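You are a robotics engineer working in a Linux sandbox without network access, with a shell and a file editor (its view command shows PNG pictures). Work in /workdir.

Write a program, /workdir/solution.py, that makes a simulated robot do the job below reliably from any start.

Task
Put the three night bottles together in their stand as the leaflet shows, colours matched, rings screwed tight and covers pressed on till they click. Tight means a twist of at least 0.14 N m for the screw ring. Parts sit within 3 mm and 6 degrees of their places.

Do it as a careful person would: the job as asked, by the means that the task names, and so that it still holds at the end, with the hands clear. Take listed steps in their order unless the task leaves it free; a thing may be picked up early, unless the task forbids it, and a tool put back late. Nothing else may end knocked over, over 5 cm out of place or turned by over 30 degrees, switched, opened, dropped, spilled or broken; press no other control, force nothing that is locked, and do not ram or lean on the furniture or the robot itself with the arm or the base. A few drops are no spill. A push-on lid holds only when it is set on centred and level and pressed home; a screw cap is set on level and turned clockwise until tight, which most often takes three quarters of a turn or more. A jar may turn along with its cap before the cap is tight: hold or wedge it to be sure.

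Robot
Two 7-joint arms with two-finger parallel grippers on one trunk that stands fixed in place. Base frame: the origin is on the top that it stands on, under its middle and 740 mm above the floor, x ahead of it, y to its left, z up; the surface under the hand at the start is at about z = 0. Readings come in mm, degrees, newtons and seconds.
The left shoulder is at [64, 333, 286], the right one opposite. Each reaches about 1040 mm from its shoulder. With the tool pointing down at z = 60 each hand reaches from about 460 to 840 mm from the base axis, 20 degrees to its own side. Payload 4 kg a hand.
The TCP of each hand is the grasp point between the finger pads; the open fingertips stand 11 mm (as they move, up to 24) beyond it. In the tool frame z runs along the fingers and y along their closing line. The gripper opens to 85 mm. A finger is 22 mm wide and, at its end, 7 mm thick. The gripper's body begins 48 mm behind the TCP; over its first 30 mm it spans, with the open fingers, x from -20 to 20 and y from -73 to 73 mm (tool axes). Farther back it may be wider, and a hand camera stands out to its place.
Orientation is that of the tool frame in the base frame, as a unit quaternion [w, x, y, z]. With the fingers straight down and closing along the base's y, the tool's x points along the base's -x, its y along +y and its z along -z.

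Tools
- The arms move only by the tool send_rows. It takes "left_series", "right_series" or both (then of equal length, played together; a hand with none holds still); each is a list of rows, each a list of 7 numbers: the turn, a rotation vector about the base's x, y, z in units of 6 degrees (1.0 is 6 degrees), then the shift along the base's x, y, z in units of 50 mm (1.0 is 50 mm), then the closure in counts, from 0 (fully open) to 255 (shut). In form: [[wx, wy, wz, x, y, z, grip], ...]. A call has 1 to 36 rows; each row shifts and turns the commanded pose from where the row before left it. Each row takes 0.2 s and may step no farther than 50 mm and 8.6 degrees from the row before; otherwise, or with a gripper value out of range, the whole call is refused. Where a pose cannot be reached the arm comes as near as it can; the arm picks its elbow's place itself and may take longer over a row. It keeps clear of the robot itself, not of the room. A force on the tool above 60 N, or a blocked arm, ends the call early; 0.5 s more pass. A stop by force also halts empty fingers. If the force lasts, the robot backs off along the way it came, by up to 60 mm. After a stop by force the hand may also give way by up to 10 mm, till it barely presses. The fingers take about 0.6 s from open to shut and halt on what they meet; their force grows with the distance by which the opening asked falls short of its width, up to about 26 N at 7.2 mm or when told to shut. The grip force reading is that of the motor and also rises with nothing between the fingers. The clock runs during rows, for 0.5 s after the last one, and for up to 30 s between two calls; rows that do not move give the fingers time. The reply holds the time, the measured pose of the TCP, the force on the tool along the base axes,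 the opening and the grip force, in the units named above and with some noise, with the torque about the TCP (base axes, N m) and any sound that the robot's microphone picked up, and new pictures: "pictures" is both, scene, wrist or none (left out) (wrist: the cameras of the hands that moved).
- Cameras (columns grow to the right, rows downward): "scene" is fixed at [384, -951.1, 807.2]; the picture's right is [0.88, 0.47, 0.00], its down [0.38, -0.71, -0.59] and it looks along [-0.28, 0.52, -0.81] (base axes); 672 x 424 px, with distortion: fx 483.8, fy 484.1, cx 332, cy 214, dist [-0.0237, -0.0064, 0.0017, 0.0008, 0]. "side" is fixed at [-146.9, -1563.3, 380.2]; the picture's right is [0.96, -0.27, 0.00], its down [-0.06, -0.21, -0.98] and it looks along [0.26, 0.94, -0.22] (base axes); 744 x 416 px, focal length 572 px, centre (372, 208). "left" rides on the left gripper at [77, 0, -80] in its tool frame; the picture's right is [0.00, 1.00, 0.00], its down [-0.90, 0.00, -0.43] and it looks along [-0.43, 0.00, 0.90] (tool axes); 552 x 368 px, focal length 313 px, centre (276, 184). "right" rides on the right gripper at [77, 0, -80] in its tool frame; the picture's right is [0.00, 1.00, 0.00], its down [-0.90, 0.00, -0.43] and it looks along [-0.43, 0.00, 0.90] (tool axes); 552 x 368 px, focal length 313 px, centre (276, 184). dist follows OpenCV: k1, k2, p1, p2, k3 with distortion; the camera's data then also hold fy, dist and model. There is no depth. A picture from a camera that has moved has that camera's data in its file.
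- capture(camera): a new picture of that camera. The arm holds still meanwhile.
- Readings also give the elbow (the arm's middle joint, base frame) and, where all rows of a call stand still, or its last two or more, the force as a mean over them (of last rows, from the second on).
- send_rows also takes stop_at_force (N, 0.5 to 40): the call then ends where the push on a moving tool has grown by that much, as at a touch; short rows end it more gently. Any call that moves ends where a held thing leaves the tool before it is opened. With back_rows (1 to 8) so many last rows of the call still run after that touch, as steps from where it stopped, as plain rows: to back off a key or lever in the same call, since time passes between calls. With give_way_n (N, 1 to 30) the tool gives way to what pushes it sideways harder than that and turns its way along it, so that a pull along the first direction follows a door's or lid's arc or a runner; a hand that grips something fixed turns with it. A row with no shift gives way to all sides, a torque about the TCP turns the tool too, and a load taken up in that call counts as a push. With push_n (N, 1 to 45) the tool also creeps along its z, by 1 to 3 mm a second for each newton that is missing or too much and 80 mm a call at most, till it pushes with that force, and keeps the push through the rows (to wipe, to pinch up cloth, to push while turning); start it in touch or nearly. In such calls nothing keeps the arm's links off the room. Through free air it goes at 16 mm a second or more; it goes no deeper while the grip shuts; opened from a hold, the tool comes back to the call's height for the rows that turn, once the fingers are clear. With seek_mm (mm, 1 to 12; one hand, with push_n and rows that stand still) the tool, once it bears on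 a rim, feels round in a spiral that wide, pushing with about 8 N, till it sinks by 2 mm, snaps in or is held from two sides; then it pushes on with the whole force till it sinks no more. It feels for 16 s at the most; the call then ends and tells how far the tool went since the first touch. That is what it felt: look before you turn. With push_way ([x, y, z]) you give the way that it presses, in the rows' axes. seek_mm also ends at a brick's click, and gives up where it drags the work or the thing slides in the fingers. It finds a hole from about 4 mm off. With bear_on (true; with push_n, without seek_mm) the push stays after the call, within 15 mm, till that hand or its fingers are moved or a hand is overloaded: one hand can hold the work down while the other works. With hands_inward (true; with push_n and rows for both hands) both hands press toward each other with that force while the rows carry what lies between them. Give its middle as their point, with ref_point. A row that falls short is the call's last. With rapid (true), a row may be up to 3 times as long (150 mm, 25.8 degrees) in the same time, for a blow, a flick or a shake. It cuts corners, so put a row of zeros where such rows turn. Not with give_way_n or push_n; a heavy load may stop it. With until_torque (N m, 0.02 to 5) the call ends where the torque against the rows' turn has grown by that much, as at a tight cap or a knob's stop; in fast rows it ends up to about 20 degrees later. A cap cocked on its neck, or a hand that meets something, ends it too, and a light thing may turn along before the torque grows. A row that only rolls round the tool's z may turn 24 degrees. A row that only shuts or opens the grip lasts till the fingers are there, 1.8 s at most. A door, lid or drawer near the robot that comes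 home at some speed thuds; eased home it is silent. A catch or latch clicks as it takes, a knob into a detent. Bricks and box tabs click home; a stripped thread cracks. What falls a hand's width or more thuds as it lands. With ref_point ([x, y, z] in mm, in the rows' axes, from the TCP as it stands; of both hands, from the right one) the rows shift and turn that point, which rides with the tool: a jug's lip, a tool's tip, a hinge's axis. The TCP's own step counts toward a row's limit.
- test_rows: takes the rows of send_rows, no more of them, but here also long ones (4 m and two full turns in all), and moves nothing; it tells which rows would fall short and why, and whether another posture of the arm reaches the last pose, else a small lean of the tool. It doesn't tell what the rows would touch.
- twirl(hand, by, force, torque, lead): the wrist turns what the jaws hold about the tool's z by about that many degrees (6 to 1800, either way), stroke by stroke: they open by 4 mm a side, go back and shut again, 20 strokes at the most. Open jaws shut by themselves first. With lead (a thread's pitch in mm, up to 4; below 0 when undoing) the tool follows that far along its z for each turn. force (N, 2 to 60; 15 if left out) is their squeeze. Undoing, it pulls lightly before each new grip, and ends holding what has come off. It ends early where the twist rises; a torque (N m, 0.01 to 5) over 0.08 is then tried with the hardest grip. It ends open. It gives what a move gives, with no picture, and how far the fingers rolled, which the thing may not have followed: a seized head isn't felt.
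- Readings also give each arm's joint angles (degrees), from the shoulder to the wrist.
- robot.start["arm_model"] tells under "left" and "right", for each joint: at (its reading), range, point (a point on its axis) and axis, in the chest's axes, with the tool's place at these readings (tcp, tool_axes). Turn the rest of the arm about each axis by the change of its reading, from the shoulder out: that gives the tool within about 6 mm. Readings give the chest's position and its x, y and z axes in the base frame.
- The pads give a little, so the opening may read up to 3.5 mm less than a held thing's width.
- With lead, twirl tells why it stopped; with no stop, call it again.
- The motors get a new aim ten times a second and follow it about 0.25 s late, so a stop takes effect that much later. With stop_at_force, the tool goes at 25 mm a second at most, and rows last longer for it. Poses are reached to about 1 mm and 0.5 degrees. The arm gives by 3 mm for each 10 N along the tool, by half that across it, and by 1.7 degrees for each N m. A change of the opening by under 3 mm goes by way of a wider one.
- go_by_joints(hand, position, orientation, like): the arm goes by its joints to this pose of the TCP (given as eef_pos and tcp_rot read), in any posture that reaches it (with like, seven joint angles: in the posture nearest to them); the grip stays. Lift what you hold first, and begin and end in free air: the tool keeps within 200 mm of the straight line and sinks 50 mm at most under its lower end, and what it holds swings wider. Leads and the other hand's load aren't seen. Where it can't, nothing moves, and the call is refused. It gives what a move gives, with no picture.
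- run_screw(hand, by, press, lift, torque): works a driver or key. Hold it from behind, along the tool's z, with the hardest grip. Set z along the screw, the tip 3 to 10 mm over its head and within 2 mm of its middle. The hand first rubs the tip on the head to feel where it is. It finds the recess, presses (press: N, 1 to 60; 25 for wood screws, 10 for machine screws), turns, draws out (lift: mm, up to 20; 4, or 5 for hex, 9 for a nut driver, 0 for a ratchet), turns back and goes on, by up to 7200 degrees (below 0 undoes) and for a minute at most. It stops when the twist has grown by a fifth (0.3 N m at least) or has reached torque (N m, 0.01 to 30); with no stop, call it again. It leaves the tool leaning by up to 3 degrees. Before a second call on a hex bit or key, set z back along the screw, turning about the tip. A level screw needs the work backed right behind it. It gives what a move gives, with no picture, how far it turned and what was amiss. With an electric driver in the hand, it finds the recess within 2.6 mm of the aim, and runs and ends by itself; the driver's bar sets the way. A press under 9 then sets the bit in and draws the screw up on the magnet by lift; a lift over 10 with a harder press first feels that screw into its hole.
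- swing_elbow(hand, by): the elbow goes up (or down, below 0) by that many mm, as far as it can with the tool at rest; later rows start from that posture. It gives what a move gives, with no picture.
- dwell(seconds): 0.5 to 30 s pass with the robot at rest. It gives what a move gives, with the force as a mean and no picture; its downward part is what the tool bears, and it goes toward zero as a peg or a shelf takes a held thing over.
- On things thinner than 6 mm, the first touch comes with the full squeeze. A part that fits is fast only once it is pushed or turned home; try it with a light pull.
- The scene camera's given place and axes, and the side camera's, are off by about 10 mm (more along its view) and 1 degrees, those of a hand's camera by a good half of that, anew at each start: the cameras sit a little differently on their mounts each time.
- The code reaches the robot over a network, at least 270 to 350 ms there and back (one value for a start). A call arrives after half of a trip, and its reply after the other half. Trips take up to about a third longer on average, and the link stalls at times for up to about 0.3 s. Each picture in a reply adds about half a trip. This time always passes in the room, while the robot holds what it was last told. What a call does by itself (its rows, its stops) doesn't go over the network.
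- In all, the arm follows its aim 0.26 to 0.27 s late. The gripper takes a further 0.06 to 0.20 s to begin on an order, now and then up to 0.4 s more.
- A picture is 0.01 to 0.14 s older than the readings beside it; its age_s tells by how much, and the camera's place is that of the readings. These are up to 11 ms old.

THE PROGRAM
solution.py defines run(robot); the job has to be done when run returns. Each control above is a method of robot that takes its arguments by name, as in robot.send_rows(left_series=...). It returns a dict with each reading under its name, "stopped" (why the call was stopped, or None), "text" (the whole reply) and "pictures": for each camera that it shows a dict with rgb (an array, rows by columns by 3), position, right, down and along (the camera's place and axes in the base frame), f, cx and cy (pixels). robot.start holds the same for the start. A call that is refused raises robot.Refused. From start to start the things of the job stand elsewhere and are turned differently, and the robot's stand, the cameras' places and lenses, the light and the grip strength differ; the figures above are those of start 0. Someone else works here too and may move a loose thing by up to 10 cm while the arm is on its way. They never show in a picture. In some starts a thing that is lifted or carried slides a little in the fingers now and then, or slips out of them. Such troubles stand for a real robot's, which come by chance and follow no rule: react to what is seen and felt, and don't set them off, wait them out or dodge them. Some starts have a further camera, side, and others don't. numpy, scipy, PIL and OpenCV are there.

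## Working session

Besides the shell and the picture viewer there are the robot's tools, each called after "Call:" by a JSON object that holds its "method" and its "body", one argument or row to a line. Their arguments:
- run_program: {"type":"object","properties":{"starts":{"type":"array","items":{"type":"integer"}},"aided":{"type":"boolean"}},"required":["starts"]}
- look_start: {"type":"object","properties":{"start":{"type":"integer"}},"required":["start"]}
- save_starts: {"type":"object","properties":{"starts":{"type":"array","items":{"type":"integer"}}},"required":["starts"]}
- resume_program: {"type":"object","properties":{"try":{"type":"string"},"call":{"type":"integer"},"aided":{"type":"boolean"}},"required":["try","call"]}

Start 0 reads:
time: 0.0
left_eef_pos: [373.3, -47.5, 294.6]
left_tcp_rot: [0.0, 0.0, 1.0, -0.001]
left_wrist_force: [-0.4, -0.4, -0.1]
left_ft_torque: [-0.05, 0.0, -0.03]
left_width: 85.2
left_grip_force: 0.0
left_joint angles: [53.5, 25.5, 5.3, 75.8, -2.3, 78.7, 131.8]
left_elbow: [173.7, 189.5, 665.9]
right_eef_pos: [72.4, -805.1, 288.3]
right_tcp_rot: [0.0, 0.0, 1.0, 0.0]
right_wrist_force: [0.1, 0.0, -0.8]
right_ft_torque: [0.0, 0.0, -0.01]
right_width: 85.3
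right_grip_force: 0.1
right_joint angles: [-73.8, 24.3, 23.0, 80.3, -9.5, 77.2, -82.9]
right_elbow: [100.1, -499.3, 666.7]
chest position: [-0.1, 0.0, 285.9]
chest axes: [[1.0, 0.0004, 0.0], [-0.0004, 1.0, 0.0], [0.0, 0.0, 1.0]]
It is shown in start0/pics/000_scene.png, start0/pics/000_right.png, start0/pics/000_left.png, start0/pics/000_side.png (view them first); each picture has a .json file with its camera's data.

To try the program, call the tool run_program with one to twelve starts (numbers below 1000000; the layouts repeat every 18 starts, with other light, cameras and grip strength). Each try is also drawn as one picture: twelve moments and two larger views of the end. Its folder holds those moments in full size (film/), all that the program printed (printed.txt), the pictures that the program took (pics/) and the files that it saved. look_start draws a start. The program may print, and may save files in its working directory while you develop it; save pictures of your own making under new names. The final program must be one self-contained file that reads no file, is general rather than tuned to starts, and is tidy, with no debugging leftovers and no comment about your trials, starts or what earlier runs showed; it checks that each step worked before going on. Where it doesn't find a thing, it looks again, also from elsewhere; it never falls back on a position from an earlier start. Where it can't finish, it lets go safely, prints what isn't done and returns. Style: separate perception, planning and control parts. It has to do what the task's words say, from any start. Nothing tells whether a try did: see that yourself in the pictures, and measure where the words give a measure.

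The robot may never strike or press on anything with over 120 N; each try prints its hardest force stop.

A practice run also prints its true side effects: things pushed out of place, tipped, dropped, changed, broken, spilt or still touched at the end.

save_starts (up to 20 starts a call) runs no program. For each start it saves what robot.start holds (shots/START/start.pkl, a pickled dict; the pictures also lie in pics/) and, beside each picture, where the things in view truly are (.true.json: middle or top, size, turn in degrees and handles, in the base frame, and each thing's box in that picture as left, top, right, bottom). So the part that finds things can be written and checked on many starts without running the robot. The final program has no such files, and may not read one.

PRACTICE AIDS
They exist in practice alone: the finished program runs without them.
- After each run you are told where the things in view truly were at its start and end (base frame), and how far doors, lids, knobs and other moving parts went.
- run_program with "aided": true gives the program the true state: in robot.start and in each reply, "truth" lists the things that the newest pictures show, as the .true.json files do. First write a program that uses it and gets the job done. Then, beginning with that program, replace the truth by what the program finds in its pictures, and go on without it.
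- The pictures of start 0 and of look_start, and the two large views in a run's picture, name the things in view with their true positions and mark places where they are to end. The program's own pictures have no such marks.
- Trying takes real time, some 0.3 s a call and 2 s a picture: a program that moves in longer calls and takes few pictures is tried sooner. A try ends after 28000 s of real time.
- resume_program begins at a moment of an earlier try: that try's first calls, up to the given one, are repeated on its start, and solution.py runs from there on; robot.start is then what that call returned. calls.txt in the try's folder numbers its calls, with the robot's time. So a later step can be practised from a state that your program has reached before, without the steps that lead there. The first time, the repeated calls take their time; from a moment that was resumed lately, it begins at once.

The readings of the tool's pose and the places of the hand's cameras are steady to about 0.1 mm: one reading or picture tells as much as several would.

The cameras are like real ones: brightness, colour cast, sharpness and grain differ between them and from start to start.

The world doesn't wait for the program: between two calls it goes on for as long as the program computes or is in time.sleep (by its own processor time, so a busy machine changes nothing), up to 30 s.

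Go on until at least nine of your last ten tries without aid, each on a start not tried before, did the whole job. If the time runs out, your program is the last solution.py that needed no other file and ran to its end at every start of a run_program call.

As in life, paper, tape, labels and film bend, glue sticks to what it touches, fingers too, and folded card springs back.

```bash
cd /workdir; ls -laR . | head -50; for f in start0/pics/*.json; do echo $f; cat $f; echo; done; nproc; free -g; python3 -V; pip list 2>/dev/null
```

```text
.:
total 16
drwxr-xr-x  4 agent agent 4096 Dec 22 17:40 .
drwxr-xr-x 22 root  root  4096 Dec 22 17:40 ..
drwxr-xr-x  2 agent agent 4096 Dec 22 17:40 pics
drwxr-xr-x  3 agent agent 4096 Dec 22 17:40 start0

./pics:
total 8
drwxr-xr-x 2 agent agent 4096 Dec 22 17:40 .
drwxr-xr-x 4 agent agent 4096 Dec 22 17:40 ..

./start0:
total 12
drwxr-xr-x 3 agent agent 4096 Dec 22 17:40 .
drwxr-xr-x 4 agent agent 4096 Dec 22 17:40 ..
drwxr-xr-x 2 agent agent 4096 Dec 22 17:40 pics

./start0/pics:
total 1300
drwxr-xr-x 2 agent agent   4096 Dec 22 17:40 .
drwxr-xr-x 3 agent agent   4096 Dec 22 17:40 ..
-rw-r--r-- 1 agent agent    194 Jan  1  1970 000_left.json
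-rw-r--r-- 1 agent agent 220686 Jan  1  1970 000_left.png
-rw-r--r-- 1 agent agent    193 Jan  1  1970 000_right.json
-rw-r--r-- 1 agent agent 247677 Jan  1  1970 000_right.png
-rw-r--r-- 1 agent agent    270 Jan  1  1970 000_scene.json
-rw-r--r-- 1 agent agent 433793 Jan  1  1970 000_scene.png
-rw-r--r-- 1 agent agent    197 Jan  1  1970 000_side.json
-rw-r--r-- 1 agent agent 398530 Jan  1  1970 000_side.png
start0/pics/000_left.json
{"position": [295.5, -47.1, 374.7], "right": [-0.0018, 1.0, -0.0012], "down": [0.9021, 0.0022, 0.4315], "along": [0.4315, -0.0002, -0.9021], "f": 312.8, "cx": 276.0, "cy": 184.0, "age_s": 0.042}
start0/pics/000_right.json
{"position": [-5.0, -805.8, 367.8], "right": [-0.0011, 1.0, -0.0003], "down": [0.9025, 0.0011, 0.4307], "along": [0.4307, 0.0003, -0.9025], "f": 312.8, "cx": 276.0, "cy": 184.0, "age_s": 0.029}
start0/pics/000_scene.json
{"position": [384.0, -951.1, 807.2], "right": [0.882, 0.4713, 0.0], "down": [0.3807, -0.7124, -0.5896], "along": [-0.2779, 0.52, -0.8077], "f": 483.8, "cx": 332.0, "cy": 214.0, "fy": 484.1, "dist": [-0.0237, -0.0064, 0.0017, 0.0008, 0], "model": "radial", "age_s": 0.11}
start0/pics/000_side.json
{"position": [-146.9, -1563.3, 380.2], "right": [0.9642, -0.2651, 0.0], "down": [-0.0573, -0.2082, -0.9764], "along": [0.2588, 0.9415, -0.216], "f": 571.5, "cx": 372.0, "cy": 208.0, "age_s": 0.112}
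2
               total        used        free      shared  buff/cache   available
Mem:               3           0           3           0           0           3
Swap:              0           0           0
Python 3.13.15
```

View /workdir/start0/pics/000_scene.png

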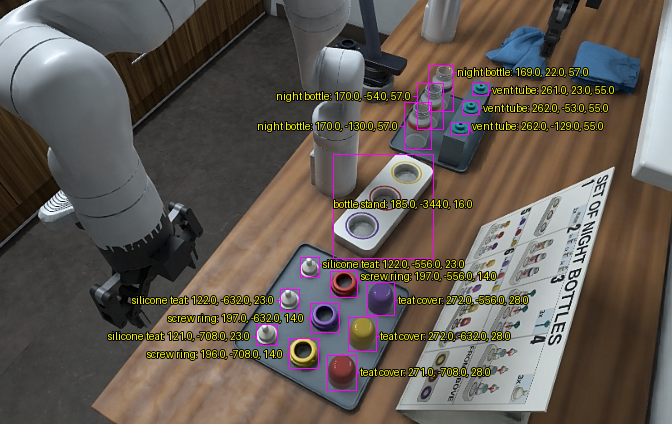

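View /workdir/start0/pics/000_right.png

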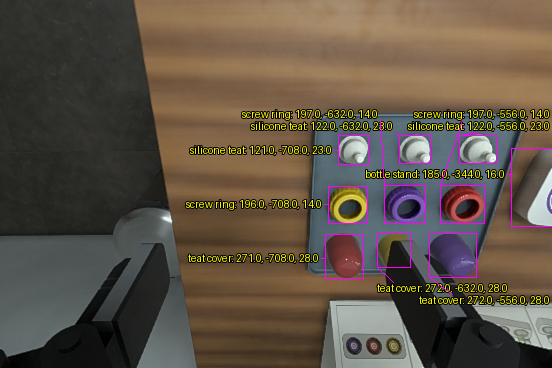

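View /workdir/start0/pics/000_left.png

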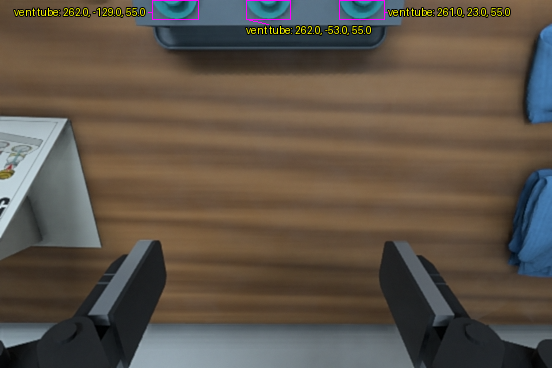

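View /workdir/start0/pics/000_side.png

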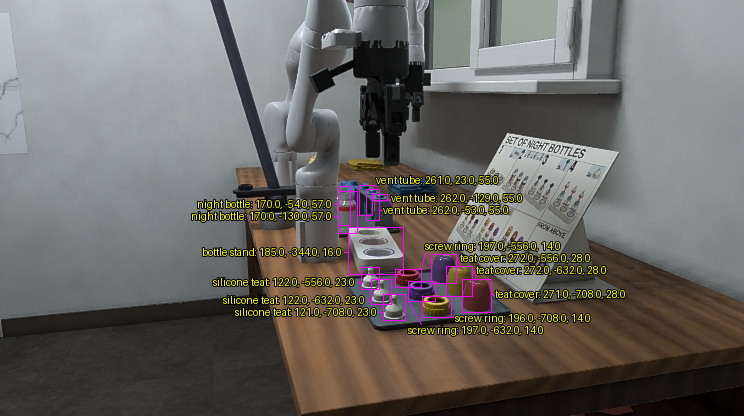

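Call:
{"method": "save_starts", "body": {
  "starts": [0,1,2,3,4,5,6,7,8,9,10,11,12,13,14,15,16,17]
}}

```text
shots/0: start.pkl, pics/000_scene.true.json, pics/000_right.true.json, pics/000_left.true.json, pics/000_side.true.json
shots/1: start.pkl, pics/000_scene.true.json, pics/000_right.true.json, pics/000_left.true.json, pics/000_side.true.json
shots/2: start.pkl, pics/000_scene.true.json, pics/000_right.true.json, pics/000_left.true.json, pics/000_side.true.json
shots/3: start.pkl, pics/000_scene.true.json, pics/000_right.true.json, pics/000_left.true.json, pics/000_side.true.json
shots/4: start.pkl, pics/000_scene.true.json, pics/000_right.true.json, pics/000_left.true.json, pics/000_side.true.json
shots/5: start.pkl, pics/000_scene.true.json, pics/000_right.true.json, pics/000_left.true.json, pics/000_side.true.json
shots/6: start.pkl, pics/000_scene.true.json, pics/000_right.true.json, pics/000_left.true.json, pics/000_side.true.json
shots/7: start.pkl, pics/000_scene.true.json, pics/000_right.true.json, pics/000_left.true.json, pics/000_side.true.json
shots/8: start.pkl, pics/000_scene.true.json, pics/000_right.true.json, pics/000_left.true.json, pics/000_side.true.json
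shots/9: start.pkl, pics/000_scene.true.json, pics/000_right.true.json, pics/000_left.true.json, pics/000_side.true.json
shots/10: start.pkl, pics/000_scene.true.json, pics/000_right.true.json, pics/000_left.true.json, pics/000_side.true.json
shots/11: start.pkl, pics/000_scene.true.json, pics/000_right.true.json, pics/000_left.true.json, pics/000_side.true.json
shots/12: start.pkl, pics/000_scene.true.json, pics/000_right.true.json, pics/000_left.true.json, pics/000_side.true.json
shots/13: start.pkl, pics/000_scene.true.json, pics/000_right.true.json, pics/000_left.true.json, pics/000_side.true.json
shots/14: start.pkl, pics/000_scene.true.json, pics/000_right.true.json, pics/000_left.true.json, pics/000_side.true.json
shots/15: start.pkl, pics/000_scene.true.json, pics/000_right.true.json, pics/000_left.true.json, pics/000_side.true.json
shots/16: start.pkl, pics/000_scene.true.json, pics/000_right.true.json, pics/000_left.true.json, pics/000_side.true.json
shots/17: start.pkl, pics/000_scene.true.json, pics/000_right.true.json, pics/000_left.true.json, pics/000_side.true.json
```

```bash
cd /workdir; ls shots/0 shots/0/pics; cat shots/0/pics/000_scene.true.json; echo; python3 -c "
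import pickle
s=pickle.load(open('shots/0/start.pkl','rb'))
for k,v in s.items():
    if k=='pictures':
        for c,p in v.items(): print(c,{a:(b if a!='rgb' else b.shape) for a,b in p.items()})
    else: print(k,':',v)
"; python3 -c "
import numpy,scipy,cv2,PIL;print(numpy.__version__,scipy.__version__,cv2.__version__,PIL.__version__)"; python3 -c "import matplotlib; print(matplotlib.__version__)"; which gcc g++ cc
```

```text
shots/0:
pics
start.pkl

shots/0/pics:
000_left.json
000_left.png
000_left.true.json
000_right.json
000_right.png
000_right.true.json
000_scene.json
000_scene.png
000_scene.true.json
000_side.json
000_side.png
000_side.true.json
{"time_s": 0.0, "things": [{"name": "bottle stand", "centre": [185.0, -344.0, 16.0], "size": [270.0, 96.0, 32.0], "yaw": -98.0, "tilt": 0, "foot_top_z": [0.0, 32.0], "box": [333, 154, 433, 258]}, {"name": "night bottle", "centre": [170.0, -54.0, 57.0], "size": [52.0, 52.0, 105.0], "yaw": -90.0, "tilt": 0, "foot_top_z": [4.0, 109.0], "box": [417, 83, 443, 129]}, {"name": "vent tube", "centre": [261.0, 23.0, 55.0], "size": [38.0, 38.0, 87.0], "yaw": -90.0, "tilt": 0, "foot_top_z": [11.0, 98.0], "box": [472, 83, 488, 95]}, {"name": "silicone teat", "centre": [122.0, -556.0, 23.0], "size": [37.0, 35.0, 38.0], "yaw": -90.0, "tilt": 0, "foot_top_z": [4.0, 42.0], "box": [300, 257, 319, 277]}, {"name": "night bottle", "centre": [170.0, -130.0, 57.0], "size": [52.0, 52.0, 105.0], "yaw": -90.0, "tilt": 0, "foot_top_z": [4.0, 109.0], "box": [404, 102, 431, 149]}, {"name": "vent tube", "centre": [262.0, -53.0, 55.0], "size": [38.0, 38.0, 87.0], "yaw": -90.0, "tilt": 0, "foot_top_z": [11.0, 98.0], "box": [462, 101, 479, 114]}, {"name": "silicone teat", "centre": [122.0, -632.0, 23.0], "size": [37.0, 35.0, 38.0], "yaw": -90.0, "tilt":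 0, "foot_top_z": [4.0, 42.0], "box": [280, 289, 299, 310]}, {"name": "night bottle", "centre": [169.0, 22.0, 57.0], "size": [52.0, 52.0, 105.0], "yaw": -90.0, "tilt": 0, "foot_top_z": [4.0, 109.0], "box": [428, 65, 453, 111]}, {"name": "vent tube", "centre": [262.0, -129.0, 55.0], "size": [38.0, 38.0, 87.0], "yaw": -90.0, "tilt": 0, "foot_top_z": [11.0, 98.0], "box": [451, 122, 468, 134]}, {"name": "silicone teat", "centre": [121.0, -708.0, 23.0], "size": [37.0, 35.0, 38.0], "yaw": -90.0, "tilt": 0, "foot_top_z": [4.0, 42.0], "box": [256, 324, 277, 345]}, {"name": "screw ring", "centre": [196.0, -708.0, 14.0], "size": [49.0, 49.0, 20.0], "yaw": 90.0, "tilt": 0, "foot_top_z": [4.0, 25.0], "box": [289, 338, 318, 368]}, {"name": "teat cover", "centre": [272.0, -632.0, 28.0], "size": [50.0, 50.0, 47.0], "yaw": 90.0, "tilt": 0, "foot_top_z": [4.0, 51.0], "box": [348, 317, 376, 351]}, {"name": "screw ring", "centre": [197.0, -556.0, 14.0], "size": [49.0, 49.0, 20.0], "yaw": 90.0, "tilt": 0, "foot_top_z": [4.0, 25.0], "box": [330, 271, 357, 297]}, {"name": "teat cover", "centre": [271.0, -708.0, 28.0], "size": [50.0, 50.0, 47.0], "yaw": 90.0, "tilt": 0, "foot_top_z": [4.0, 51.0], "box": [327, 355, 356, 390]}, {"name": "screw ring", "centre": [197.0, -632.0, 14.0], "size": [49.0, 49.0, 20.0], "yaw": 90.0, "tilt": 0, "foot_top_z": [4.0, 25.0], "box": [310, 303, 339, 332]}, {"name": "teat cover", "centre": [272.0, -556.0, 28.0], "size": [50.0, 50.0, 47.0], "yaw": 90.0, "tilt": 0, "foot_top_z": [4.0, 51.0], "box": [367, 282, 394, 315]}]}
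stopped : None
text : time: 0.0
left_eef_pos: [373.3, -47.5, 294.6]
left_tcp_rot: [0.0, 0.0, 1.0, -0.001]
left_wrist_force: [-0.4, -0.4, -0.1]
left_ft_torque: [-0.05, 0.0, -0.03]
left_width: 85.2
left_grip_force: 0.0
left_joint angles: [53.5, 25.5, 5.3, 75.8, -2.3, 78.7, 131.8]
left_elbow: [173.7, 189.5, 665.9]
right_eef_pos: [72.4, -805.1, 288.3]
right_tcp_rot: [0.0, 0.0, 1.0, 0.0]
right_wrist_force: [0.1, 0.0, -0.8]
right_ft_torque: [0.0, 0.0, -0.01]
right_width: 85.3
right_grip_force: 0.1
right_joint angles: [-73.8, 24.3, 23.0, 80.3, -9.5, 77.2, -82.9]
right_elbow: [100.1, -499.3, 666.7]
chest position: [-0.1, 0.0, 285.9]
chest axes: [[1.0, 0.0004, 0.0], [-0.0004, 1.0, 0.0], [0.0, 0.0, 1.0]]
time : 0.0
left_eef_pos : [373.3, -47.5, 294.6]
left_tcp_rot : [0.0, 0.0, 1.0, -0.001]
left_wrist_force : [-0.4, -0.4, -0.1]
left_ft_torque : [-0.05, 0.0, -0.03]
left_width : 85.2
left_grip_force : 0.0
left_joint angles : [53.5, 25.5, 5.3, 75.8, -2.3, 78.7, 131.8]
left_elbow : [173.7, 189.5, 665.9]
right_eef_pos : [72.4, -805.1, 288.3]
right_tcp_rot : [0.0, 0.0, 1.0, 0.0]
right_wrist_force : [0.1, 0.0, -0.8]
right_ft_torque : [0.0, 0.0, -0.01]
right_width : 85.3
right_grip_force : 0.1
right_joint angles : [-73.8, 24.3, 23.0, 80.3, -9.5, 77.2, -82.9]
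right_elbow : [100.1, -499.3, 666.7]
chest position : [-0.1, 0.0, 285.9]
chest axes : [[1.0, 0.0004, 0.0], [-0.0004, 1.0, 0.0], [0.0, 0.0, 1.0]]
scene {'position': array([ 384. , -951.1,  807.2]), 'right': array([0.882 , 0.4713, 0.    ]), 'down': array([ 0.3807, -0.7124, -0.5896]), 'along': array([-0.2779,  0.52  , -0.8077]), 'f': 483.8, 'cx': 332.0, 'cy': 214.0, 'fy': 484.1, 'dist': array([-0.0237, -0.0064,  0.0017,  0.0008,  0.    ]), 'model': 'radial', 'age_s': 0.11, 'rgb': (424, 672, 3)}
right {'position': array([  -5. , -805.8,  367.8]), 'right': array([-1.1e-03,  1.0e+00, -3.0e-04]), 'down': array([0.9025, 0.0011, 0.4307]), 'along': array([ 4.307e-01,  3.000e-04, -9.025e-01]), 'f': 312.8, 'cx': 276.0, 'cy': 184.0, 'age_s': 0.029, 'rgb': (368, 552, 3)}
left {'position': array([295.5, -47.1, 374.7]), 'right': array([-0.0018,  1.    , -0.0012]), 'down': array([0.9021, 0.0022, 0.4315]), 'along': array([ 4.315e-01, -2.000e-04, -9.021e-01]), 'f': 312.8, 'cx': 276.0, 'cy': 184.0, 'age_s': 0.042, 'rgb': (368, 552, 3)}
side {'position': array([ -146.9, -1563.3,   380.2]), 'right': array([ 0.9642, -0.2651,  0.    ]), 'down': array([-0.0573, -0.2082, -0.9764]), 'along': array([ 0.2588,  0.9415, -0.216 ]), 'f': 571.5, 'cx': 372.0, 'cy': 208.0, 'age_s': 0.112, 'rgb': (416, 744, 3)}
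arm_model : {'left': {'at': [53.47, 25.53, 5.32, 75.75, -2.33, 78.75, 131.76], 'range': [[-175.0, 175.0], [-126.0, 126.0], [-175.0, 175.0], [2.0, 145.0], [-175.0, 175.0], [-117.0, 117.0], [-175.0, 175.0]], 'point': [[60.0, 330.0, -128.3], [64.3, 333.2, 0.0], [123.4, 264.1, 189.9], [172.6, 187.0, 379.4], [304.1, 30.4, 338.8], [373.2, -47.3, 318.2], [373.2, -47.5, 150.8]], 'axis': [[0.0, 0.0, -1.0], [0.8036, 0.5952, 0.0], [0.2566, -0.3464, 0.9023], [0.7504, 0.6598, 0.0399], [0.6536, -0.7316, -0.1939], [0.7457, 0.6663, 0.0], [0.0009, -0.001, -1.0]], 'slides': [False, False, False, False, False, False, False], 'tcp': [373.3, -47.7, 8.7], 'tool_axes': [[-1.0, -0.0004, -0.0009], [-0.0004, 1.0, -0.001], [0.0009, -0.001, -1.0]]}, 'right': {'at': [-73.82, 24.31, 23.02, 80.34, -9.5, 77.24, -82.9], 'range': [[-175.0, 175.0], [-126.0, 126.0], [-175.0, 175.0], [2.0, 145.0], [-175.0, 175.0], [-117.0, 117.0], [-175.0, 175.0]], 'point': [[60.0, -330.0, -128.3], [54.8, -331.5, 0.0], [72.8, -416.4, 191.8], [103.2, -500.2, 382.5], [84.4, -702.5, 335.5], [71.7, -805.0, 312.1], [71.9, -805.1, 144.6]], 'axis': [[0.0, 0.0, 1.0], [0.9604, 0.2786, 0.0], [-0.1147, 0.3954, -0.9113], [0.9832, -0.0859, -0.161], [0.1207, 0.9679, 0.2206], [0.9923, -0.1237, 0.0], [0.0, 0.0002, 1.0]], 'slides': [False, False, False, False, False, False, False], 'tcp': [71.9, -805.1, 2.6], 'tool_axes': [[-1.0, 0.0001, 0.0], [0.0001, 1.0, -0.0002], [0.0, -0.0002, -1.0]]}}
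2.3.5 1.16.1 4.12.0 12.3.0Traceback (most recent call last):
  File "<string>", line 1, in <module>
    import matplotlib; print(matplotlib.__version__)
    ^^^^^^^^^^^^^^^^^
ModuleNotFoundError: No module named 'matplotlib'
which: no gcc in (/usr/local/sbin:/usr/local/bin:/usr/sbin:/usr/bin:/sbin:/bin)
which: no g++ in (/usr/local/sbin:/usr/local/bin:/usr/sbin:/usr/bin:/sbin:/bin)
which: no cc in (/usr/local/sbin:/usr/local/bin:/usr/sbin:/usr/bin:/sbin:/bin)
```

```bash
cd /workdir; mkdir -p view; cat > mont.py <<'E'
import sys,cv2,numpy as np
def mont(ims,cols,scale=1.0,labels=None):
    ims=[cv2.resize(i,None,fx=scale,fy=scale,interpolation=cv2.INTER_CUBIC if scale>1 else cv2.INTER_AREA) for i in ims]
    h=max(i.shape[0] for i in ims);w=max(i.shape[1] for i in ims)
    rows=(len(ims)+cols-1)//cols
    o=np.zeros((rows*h,cols*w,3),np.uint8)
    for k,i in enumerate(ims):
        r,c=divmod(k,cols);o[r*h:r*h+i.shape[0],c*w:c*w+i.shape[1]]=i
        if labels: cv2.putText(o,str(labels[k]),(c*w+4,r*h+16),0,0.5,(0,255,0),1,cv2.LINE_AA)
    return o
if __name__=='__main__':
    out,cols,scale=sys.argv[1],int(sys.argv[2]),float(sys.argv[3])
    cv2.imwrite(out,mont([cv2.imread(f) for f in sys.argv[4:]],cols,scale,[f[-28:] for f in sys.argv[4:]]))
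E
python3 mont.py view/a.png 3 1 shots/{0..8}/pics/000_scene.png; python3 mont.py view/b.png 3 1 shots/{9..17}/pics/000_scene.png
python3 -c "
import json,pickle,glob
for s in range(18):
    st=pickle.load(open(f'shots/{s}/start.pkl','rb'))
    print('==',s,st['left_eef_pos'],st['right_eef_pos'],st['chest position'],st['pictures']['scene']['position'],st['pictures']['scene']['rgb'].shape,st['pictures']['scene']['f'],st['pictures']['left']['f'],st['pictures']['left']['rgb'].shape, st['arm_model']['left']['point'][1])
    T={}
    for f in glob.glob(f'shots/{s}/pics/*.true.json'):
        for t in json.load(open(f))['things']: T.setdefault(t['name'],set()).add((tuple(int(x) for x in t['centre']),tuple(int(x) for x in t['size']),t['yaw']))
    for k in sorted(T): print('  ',k,[x[0] for x in sorted(T[k])],{x[1] for x in T[k]},{x[2] for x in T[k]})
"
```

```text
== 0 [373.3, -47.5, 294.6] [72.4, -805.1, 288.3] [-0.1, 0.0, 285.9] [ 384.  -951.1  807.2] (424, 672, 3) 483.8 312.8 (368, 552, 3) [64.3, 333.2, 0.0]
   bottle stand [(185, -344, 16)] {(270, 96, 32)} {-98.0}
   night bottle [(169, 22, 57), (170, -130, 57), (170, -54, 57)] {(52, 52, 105)} {-90.0}
   screw ring [(196, -708, 14), (197, -632, 14), (197, -556, 14)] {(49, 49, 20)} {90.0}
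   silicone teat [(121, -708, 23), (122, -632, 23), (122, -556, 23)] {(37, 35, 38)} {-90.0}
   teat cover [(271, -708, 28), (272, -632, 28), (272, -556, 28)] {(50, 50, 47)} {90.0}
   vent tube [(261, 23, 55), (262, -129, 55), (262, -53, 55)] {(38, 38, 87)} {-90.0}
== 1 [375.6, -22.3, 322.8] [62.4, -677.1, 315.8] [-0.0, -0.1, 285.8] [ 366.5 -864.8  890.2] (424, 672, 3) 442.8 312.8 (368, 552, 3) [64.2, 333.3, 0.0]
   bottle stand [(182, -341, 16)] {(270, 96, 32)} {-89.0}
   night bottle [(151, -118, 57), (156, -42, 57), (160, 33, 57)] {(52, 52, 105)} {-93.0}
   screw ring [(185, -555, 14), (187, -631, 14), (189, -706, 14)] {(49, 49, 20)} {92.0}
   silicone teat [(110, -557, 23), (112, -633, 23), (114, -709, 23)] {(37, 35, 38)} {-88.0}
   teat cover [(260, -552, 28), (262, -628, 28), (264, -704, 28)] {(50, 50, 47)} {92.0}
   vent tube [(243, -124, 55), (247, -48, 55), (252, 28, 55)] {(38, 38, 87)} {-93.0}
== 2 [372.8, -51.2, 306.7] [68.0, -805.4, 303.8] [0.1, 0.0, 285.9] [ 521.8 -968.8  720.6] (424, 672, 3) 495.3 312.8 (368, 552, 3) [64.3, 333.2, 0.0]
   bottle stand [(191, -341, 16)] {(270, 96, 32)} {-100.0}
   night bottle [(171, 27, 57), (173, -49, 57), (174, -125, 57)] {(52, 52, 105)} {-89.0}
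   screw ring [(201, -552, 14), (203, -628, 14), (205, -704, 14)] {(49, 49, 20)} {91.0}
   silicone teat [(126, -553, 23), (128, -629, 23), (130, -705, 23)] {(37, 35, 38)} {-89.0}
   teat cover [(276, -550, 28), (278, -626, 28), (280, -702, 28)] {(50, 50, 47)} {91.0}
   vent tube [(263, 28, 55), (265, -48, 55), (266, -124, 55)] {(38, 38, 87)} {-89.0}
== 3 [374.4, -36.6, 291.5] [61.7, -675.7, 318.9] [-0.1, 0.2, 285.8] [-412.9 -749.1  791.5] (424, 672, 3) 535.4 312.8 (368, 552, 3) [64.8, 332.4, 0.0]
   bottle stand [(171, -335, 16)] {(270, 96, 32)} {-89.0}
   night bottle [(136, 55, 57), (155, -19, 57), (173, -93, 57)] {(52, 52, 105)} {-76.0}
   screw ring [(145, -563, 14), (149, -639, 14), (153, -715, 14)] {(49, 49, 20)} {93.0}
   silicone teat [(70, -568, 23), (74, -644, 23), (79, -720, 23)] {(37, 35, 38)} {-87.0}
   teat cover [(220, -559, 28), (224, -635, 28), (228, -711, 28)] {(50, 50, 47)} {93.0}
   vent tube [(225, 77, 55), (244, 3, 55), (263, -70, 55)] {(38, 38, 87)} {-76.0}
== 4 [373.6, -44.9, 249.5] [62.6, -677.4, 350.9] [-0.0, -0.1, 285.6] [-401.2 -712.4  786.9] (424, 672, 3) 554.4 312.8 (368, 552, 3) [63.9, 333.8, 0.0]
   bottle stand [(189, -344, 16)] {(270, 96, 32)} {-82.0}
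   night bottle [(149, 28, 57), (167, -46, 57), (185, -120, 57)] {(52, 52, 105)} {-76.0}
   screw ring [(175, -704, 14), (176, -628, 14), (177, -552, 14)] {(49, 49, 20)} {89.0}
   silicone teat [(100, -702, 23), (101, -626, 23), (103, -550, 23)] {(37, 35, 38)} {-91.0}
   teat cover [(250, -705, 28), (251, -629, 28), (252, -553, 28)] {(50, 50, 47)} {89.0}
   vent tube [(239, 50, 55), (257, -24, 55), (274, -98, 55)] {(38, 38, 87)} {-76.0}
== 5 [376.1, -9.3, 279.2] [65.1, -802.4, 300.4] [0.1, 0.2, 285.9] [-689.3 -973.9  927. ] (424, 672, 3) 554.4 312.8 (368, 552, 3) [63.6, 334.0, 0.0]
   bottle stand [(190, -327, 16)] {(270, 96, 32)} {-91.0}
   night bottle [(167, -94, 57), (168, -18, 57), (169, 58, 57)] {(52, 52, 105)} {-91.0}
   screw ring [(157, -546, 14), (160, -622, 14), (163, -698, 14)] {(49, 49, 20)} {92.0}
   silicone teat [(82, -549, 23), (85, -625, 23), (88, -701, 23)] {(37, 35, 38)} {-88.0}
   teat cover [(232, -543, 28), (235, -619, 28), (238, -694, 28)] {(50, 50, 47)} {92.0}
   vent tube [(259, -95, 55), (260, -19, 55), (261, 57, 55)] {(38, 38, 87)} {-91.0}
== 6 [371.5, -59.0, 250.2] [62.2, -677.3, 318.6] [0.1, -0.0, 285.8] [  175.  -1057.8   726. ] (424, 672, 3) 446.5 312.8 (368, 552, 3) [63.5, 334.1, 0.0]
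   bottle stand [(186, -318, 16)] {(270, 96, 32)} {-90.0}
   night bottle [(155, -110, 57), (159, -34, 57), (163, 42, 57)] {(52, 52, 105)} {-93.0}
   screw ring [(148, -580, 14), (159, -655, 14), (170, -730, 14)] {(49, 49, 20)} {98.0}
   silicone teat [(74, -591, 23), (85, -666, 23), (96, -741, 23)] {(37, 35, 38)} {-82.0}
   teat cover [(222, -569, 28), (233, -644, 28), (244, -720, 28)] {(50, 50, 47)} {98.0}
   vent tube [(247, -114, 55), (251, -38, 55), (255, 38, 55)] {(38, 38, 87)} {-93.0}
== 7 [433.9, 152.0, 261.5] [525.7, -356.6, 267.5] [0.0, -0.0, 285.5] [-395.3  592.5  891.3] (424, 672, 3) 479.2 312.8 (368, 552, 3) [59.7, 335.4, 0.0]
   bottle stand [(161, 156, 16)] {(270, 96, 32)} {-87.0}
   night bottle [(169, 428, 57), (174, 504, 57), (179, 580, 57)] {(52, 52, 105)} {-94.0}
   screw ring [(181, -199, 14), (182, -123, 14), (182, -47, 14)] {(49, 49, 20)} {90.0}
   silicone teat [(106, -199, 23), (107, -123, 23), (107, -47, 23)] {(37, 35, 38)} {-90.0}
   teat cover [(256, -200, 28), (257, -124, 28), (257, -48, 28)] {(50, 50, 47)} {90.0}
   vent tube [(260, 422, 55), (265, 498, 55), (270, 574, 55)] {(38, 38, 87)} {-94.0}
== 8 [452.9, -79.1, 355.4] [62.0, -676.6, 314.1] [-0.0, -0.0, 285.9] [   65.6 -1155.6   675.1] (424, 672, 3) 445.6 312.8 (368, 552, 3) [64.1, 333.5, 0.0]
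   bottle stand [(194, -317, 16)] {(270, 96, 32)} {-91.0}
   night bottle [(146, 46, 57), (149, -30, 57), (151, -106, 57)] {(52, 52, 105)} {-88.0}
   screw ring [(141, -561, 14), (158, -635, 14), (175, -709, 14)] {(49, 49, 20)} {103.0}
   silicone teat [(68, -578, 23), (85, -652, 23), (102, -726, 23)] {(37, 35, 38)} {-77.0}
   teat cover [(214, -544, 28), (231, -618, 28), (248, -692, 28)] {(50, 50, 47)} {103.0}
   vent tube [(238, 49, 55), (241, -27, 55), (243, -103, 55)] {(38, 38, 87)} {-88.0}
== 9 [452.8, -79.4, 321.0] [62.4, -676.3, 354.4] [-0.0, -0.0, 285.8] [ 377.6 -815.4  898.1] (424, 672, 3) 448.9 312.8 (368, 552, 3) [64.1, 333.4, 0.0]
   bottle stand [(177, -338, 16)] {(270, 96, 32)} {-86.0}
   night bottle [(152, 46, 57), (154, -30, 57), (156, -106, 57)] {(52, 52, 105)} {-89.0}
   screw ring [(201, -555, 14), (203, -631, 14), (206, -707, 14)] {(49, 49, 20)} {92.0}
   silicone teat [(126, -557, 23), (128, -633, 23), (131, -709, 23)] {(37, 35, 38)} {-88.0}
   teat cover [(276, -553, 28), (278, -629, 28), (281, -705, 28)] {(50, 50, 47)} {92.0}
   vent tube [(244, 48, 55), (246, -28, 55), (248, -104, 55)] {(38, 38, 87)} {-89.0}
== 10 [453.7, -74.4, 341.3] [64.9, -801.4, 269.5] [-0.1, 0.1, 286.0] [ 348.8 -994.8  855.2] (424, 672, 3) 498.0 312.8 (368, 552, 3) [64.1, 333.5, 0.0]
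   bottle stand [(187, -335, 16)] {(270, 96, 32)} {-82.0}
   night bottle [(160, -78, 57), (166, -2, 57), (172, 73, 57)] {(52, 52, 105)} {-94.0}
   screw ring [(148, -568, 14), (153, -644, 14), (158, -720, 14)] {(49, 49, 20)} {94.0}
   silicone teat [(73, -573, 23), (78, -649, 23), (83, -725, 23)] {(37, 35, 38)} {-86.0}
   teat cover [(223, -563, 28), (228, -639, 28), (233, -715, 28)] {(50, 50, 47)} {94.0}
   vent tube [(252, -85, 55), (258, -9, 55), (264, 66, 55)] {(38, 38, 87)} {-94.0}
== 11 [452.9, -79.0, 355.6] [65.0, -802.8, 302.6] [0.0, 0.1, 285.9] [-228.5 -756.9  912.9] (424, 672, 3) 465.1 312.8 (368, 552, 3) [64.0, 333.6, 0.0]
   bottle stand [(195, -343, 16)] {(270, 96, 32)} {-78.0}
   night bottle [(174, 80, 57), (175, 4, 57), (177, -72, 57)] {(52, 52, 105)} {-89.0}
   screw ring [(152, -558, 14), (156, -634, 14), (159, -710, 14)] {(49, 49, 20)} {93.0}
   silicone teat [(77, -562, 23), (81, -638, 23), (84, -714, 23)] {(37, 35, 38)} {-87.0}
   teat cover [(227, -555, 28), (231, -631, 28), (234, -707, 28)] {(50, 50, 47)} {93.0}
   vent tube [(266, 82, 55), (267, 6, 55), (269, -70, 55)] {(38, 38, 87)} {-89.0}
== 12 [374.1, -41.2, 248.2] [64.8, -800.9, 270.8] [0.1, 0.1, 285.9] [-640.5 -922.4  994.7] (424, 672, 3) 554.4 312.8 (368, 552, 3) [63.4, 334.2, 0.0]
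   bottle stand [(196, -346, 16)] {(270, 96, 32)} {-99.0}
   night bottle [(161, -95, 57), (170, -19, 57), (178, 56, 57)] {(52, 52, 105)} {-97.0}
   screw ring [(169, -629, 14), (169, -553, 14), (170, -705, 14)] {(49, 49, 20)} {91.0}
   silicone teat [(94, -630, 23), (94, -554, 23), (95, -706, 23)] {(37, 35, 38)} {-89.0}
   teat cover [(244, -628, 28), (244, -552, 28), (245, -704, 28)] {(50, 50, 47)} {91.0}
   vent tube [(252, -105, 55), (261, -30, 55), (270, 46, 55)] {(38, 38, 87)} {-97.0}
== 13 [453.5, -76.2, 355.6] [64.7, -801.7, 290.4] [-0.2, -0.1, 285.8] [  207.9 -1182.7  1120.9] (424, 672, 3) 554.4 312.8 (368, 552, 3) [64.0, 333.6, 0.0]
   bottle stand [(177, -323, 16)] {(270, 96, 32)} {-88.0}
   night bottle [(165, -110, 57), (165, -34, 57), (166, 42, 57)] {(52, 52, 105)} {-90.0}
   screw ring [(160, -562, 14), (164, -638, 14), (169, -713, 14)] {(49, 49, 20)} {93.0}
   silicone teat [(85, -566, 23), (90, -642, 23), (94, -718, 23)] {(37, 35, 38)} {-87.0}
   teat cover [(235, -557, 28), (239, -633, 28), (244, -709, 28)] {(50, 50, 47)} {93.0}
   vent tube [(257, -111, 55), (257, -35, 55), (258, 41, 55)] {(38, 38, 87)} {-90.0}
== 14 [369.0, -72.7, 355.5] [64.6, -801.8, 305.7] [0.0, 0.1, 285.8] [321.3 375.1 668.9] (424, 672, 3) 423.7 312.8 (368, 552, 3) [64.4, 333.2, 0.0]
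   bottle stand [(179, -332, 16)] {(270, 96, 32)} {-96.0}
   night bottle [(143, -90, 57), (152, -15, 57), (162, 60, 57)] {(52, 52, 105)} {-97.0}
   screw ring [(155, -563, 14), (169, -638, 14), (182, -712, 14)] {(49, 49, 20)} {100.0}
   silicone teat [(81, -576, 23), (95, -651, 23), (109, -726, 23)] {(37, 35, 38)} {-80.0}
   teat cover [(229, -549, 28), (243, -624, 28), (256, -699, 28)] {(50, 50, 47)} {100.0}
   vent tube [(234, -102, 55), (244, -27, 55), (253, 49, 55)] {(38, 38, 87)} {-97.0}
== 15 [452.2, -83.5, 252.3] [64.6, -800.7, 245.4] [-0.1, 0.0, 286.0] [ -499.7 -1052.6   999.8] (424, 672, 3) 554.4 312.8 (368, 552, 3) [64.2, 333.4, 0.0]
   bottle stand [(194, -345, 16)] {(270, 96, 32)} {-88.0}
   night bottle [(152, -103, 57), (153, -27, 57), (153, 49, 57)] {(52, 52, 105)} {-90.0}
   screw ring [(162, -558, 14), (167, -633, 14), (172, -709, 14)] {(49, 49, 20)} {94.0}
   silicone teat [(87, -562, 23), (92, -638, 23), (97, -714, 23)] {(37, 35, 38)} {-86.0}
   teat cover [(237, -553, 28), (242, -629, 28), (247, -705, 28)] {(50, 50, 47)} {94.0}
   vent tube [(244, -104, 55), (245, -28, 55), (245, 48, 55)] {(38, 38, 87)} {-90.0}
== 16 [374.1, -39.3, 305.9] [62.0, -676.7, 353.9] [0.0, -0.0, 285.7] [ 618.8 -499.6  920.8] (424, 672, 3) 536.3 312.8 (368, 552, 3) [64.2, 333.3, 0.0]
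   bottle stand [(190, -350, 16)] {(270, 96, 32)} {-92.0}
   night bottle [(133, -75, 57), (156, -2, 57), (179, 70, 57)] {(52, 52, 105)} {-107.0}
   screw ring [(180, -706, 14), (180, -630, 14), (180, -554, 14)] {(49, 49, 20)} {90.0}
   silicone teat [(105, -706, 23), (105, -630, 23), (105, -554, 23)] {(37, 35, 38)} {-90.0}
   teat cover [(255, -706, 28), (255, -630, 28), (255, -554, 28)] {(50, 50, 47)} {90.0}
   vent tube [(221, -102, 55), (244, -30, 55), (266, 43, 55)] {(38, 38, 87)} {-107.0}
== 17 [369.0, -73.5, 355.3] [64.8, -801.4, 261.9] [-0.0, -0.0, 286.0] [272.3 402.5 666.8] (424, 672, 3) 424.3 312.8 (368, 552, 3) [64.5, 333.0, 0.0]
   bottle stand [(171, -340, 16)] {(270, 96, 32)} {-91.0}
   night bottle [(172, 67, 57), (176, -9, 57), (180, -85, 57)] {(52, 52, 105)} {-87.0}
   screw ring [(187, -550, 14), (188, -702, 14), (188, -626, 14)] {(49, 49, 20)} {90.0}
   silicone teat [(112, -551, 23), (113, -703, 23), (113, -627, 23)] {(37, 35, 38)} {-90.0}
   teat cover [(262, -549, 28), (263, -701, 28), (263, -625, 28)] {(50, 50, 47)} {90.0}
   vent tube [(264, 72, 55), (268, -4, 55), (272, -80, 55)] {(38, 38, 87)} {-87.0}
```

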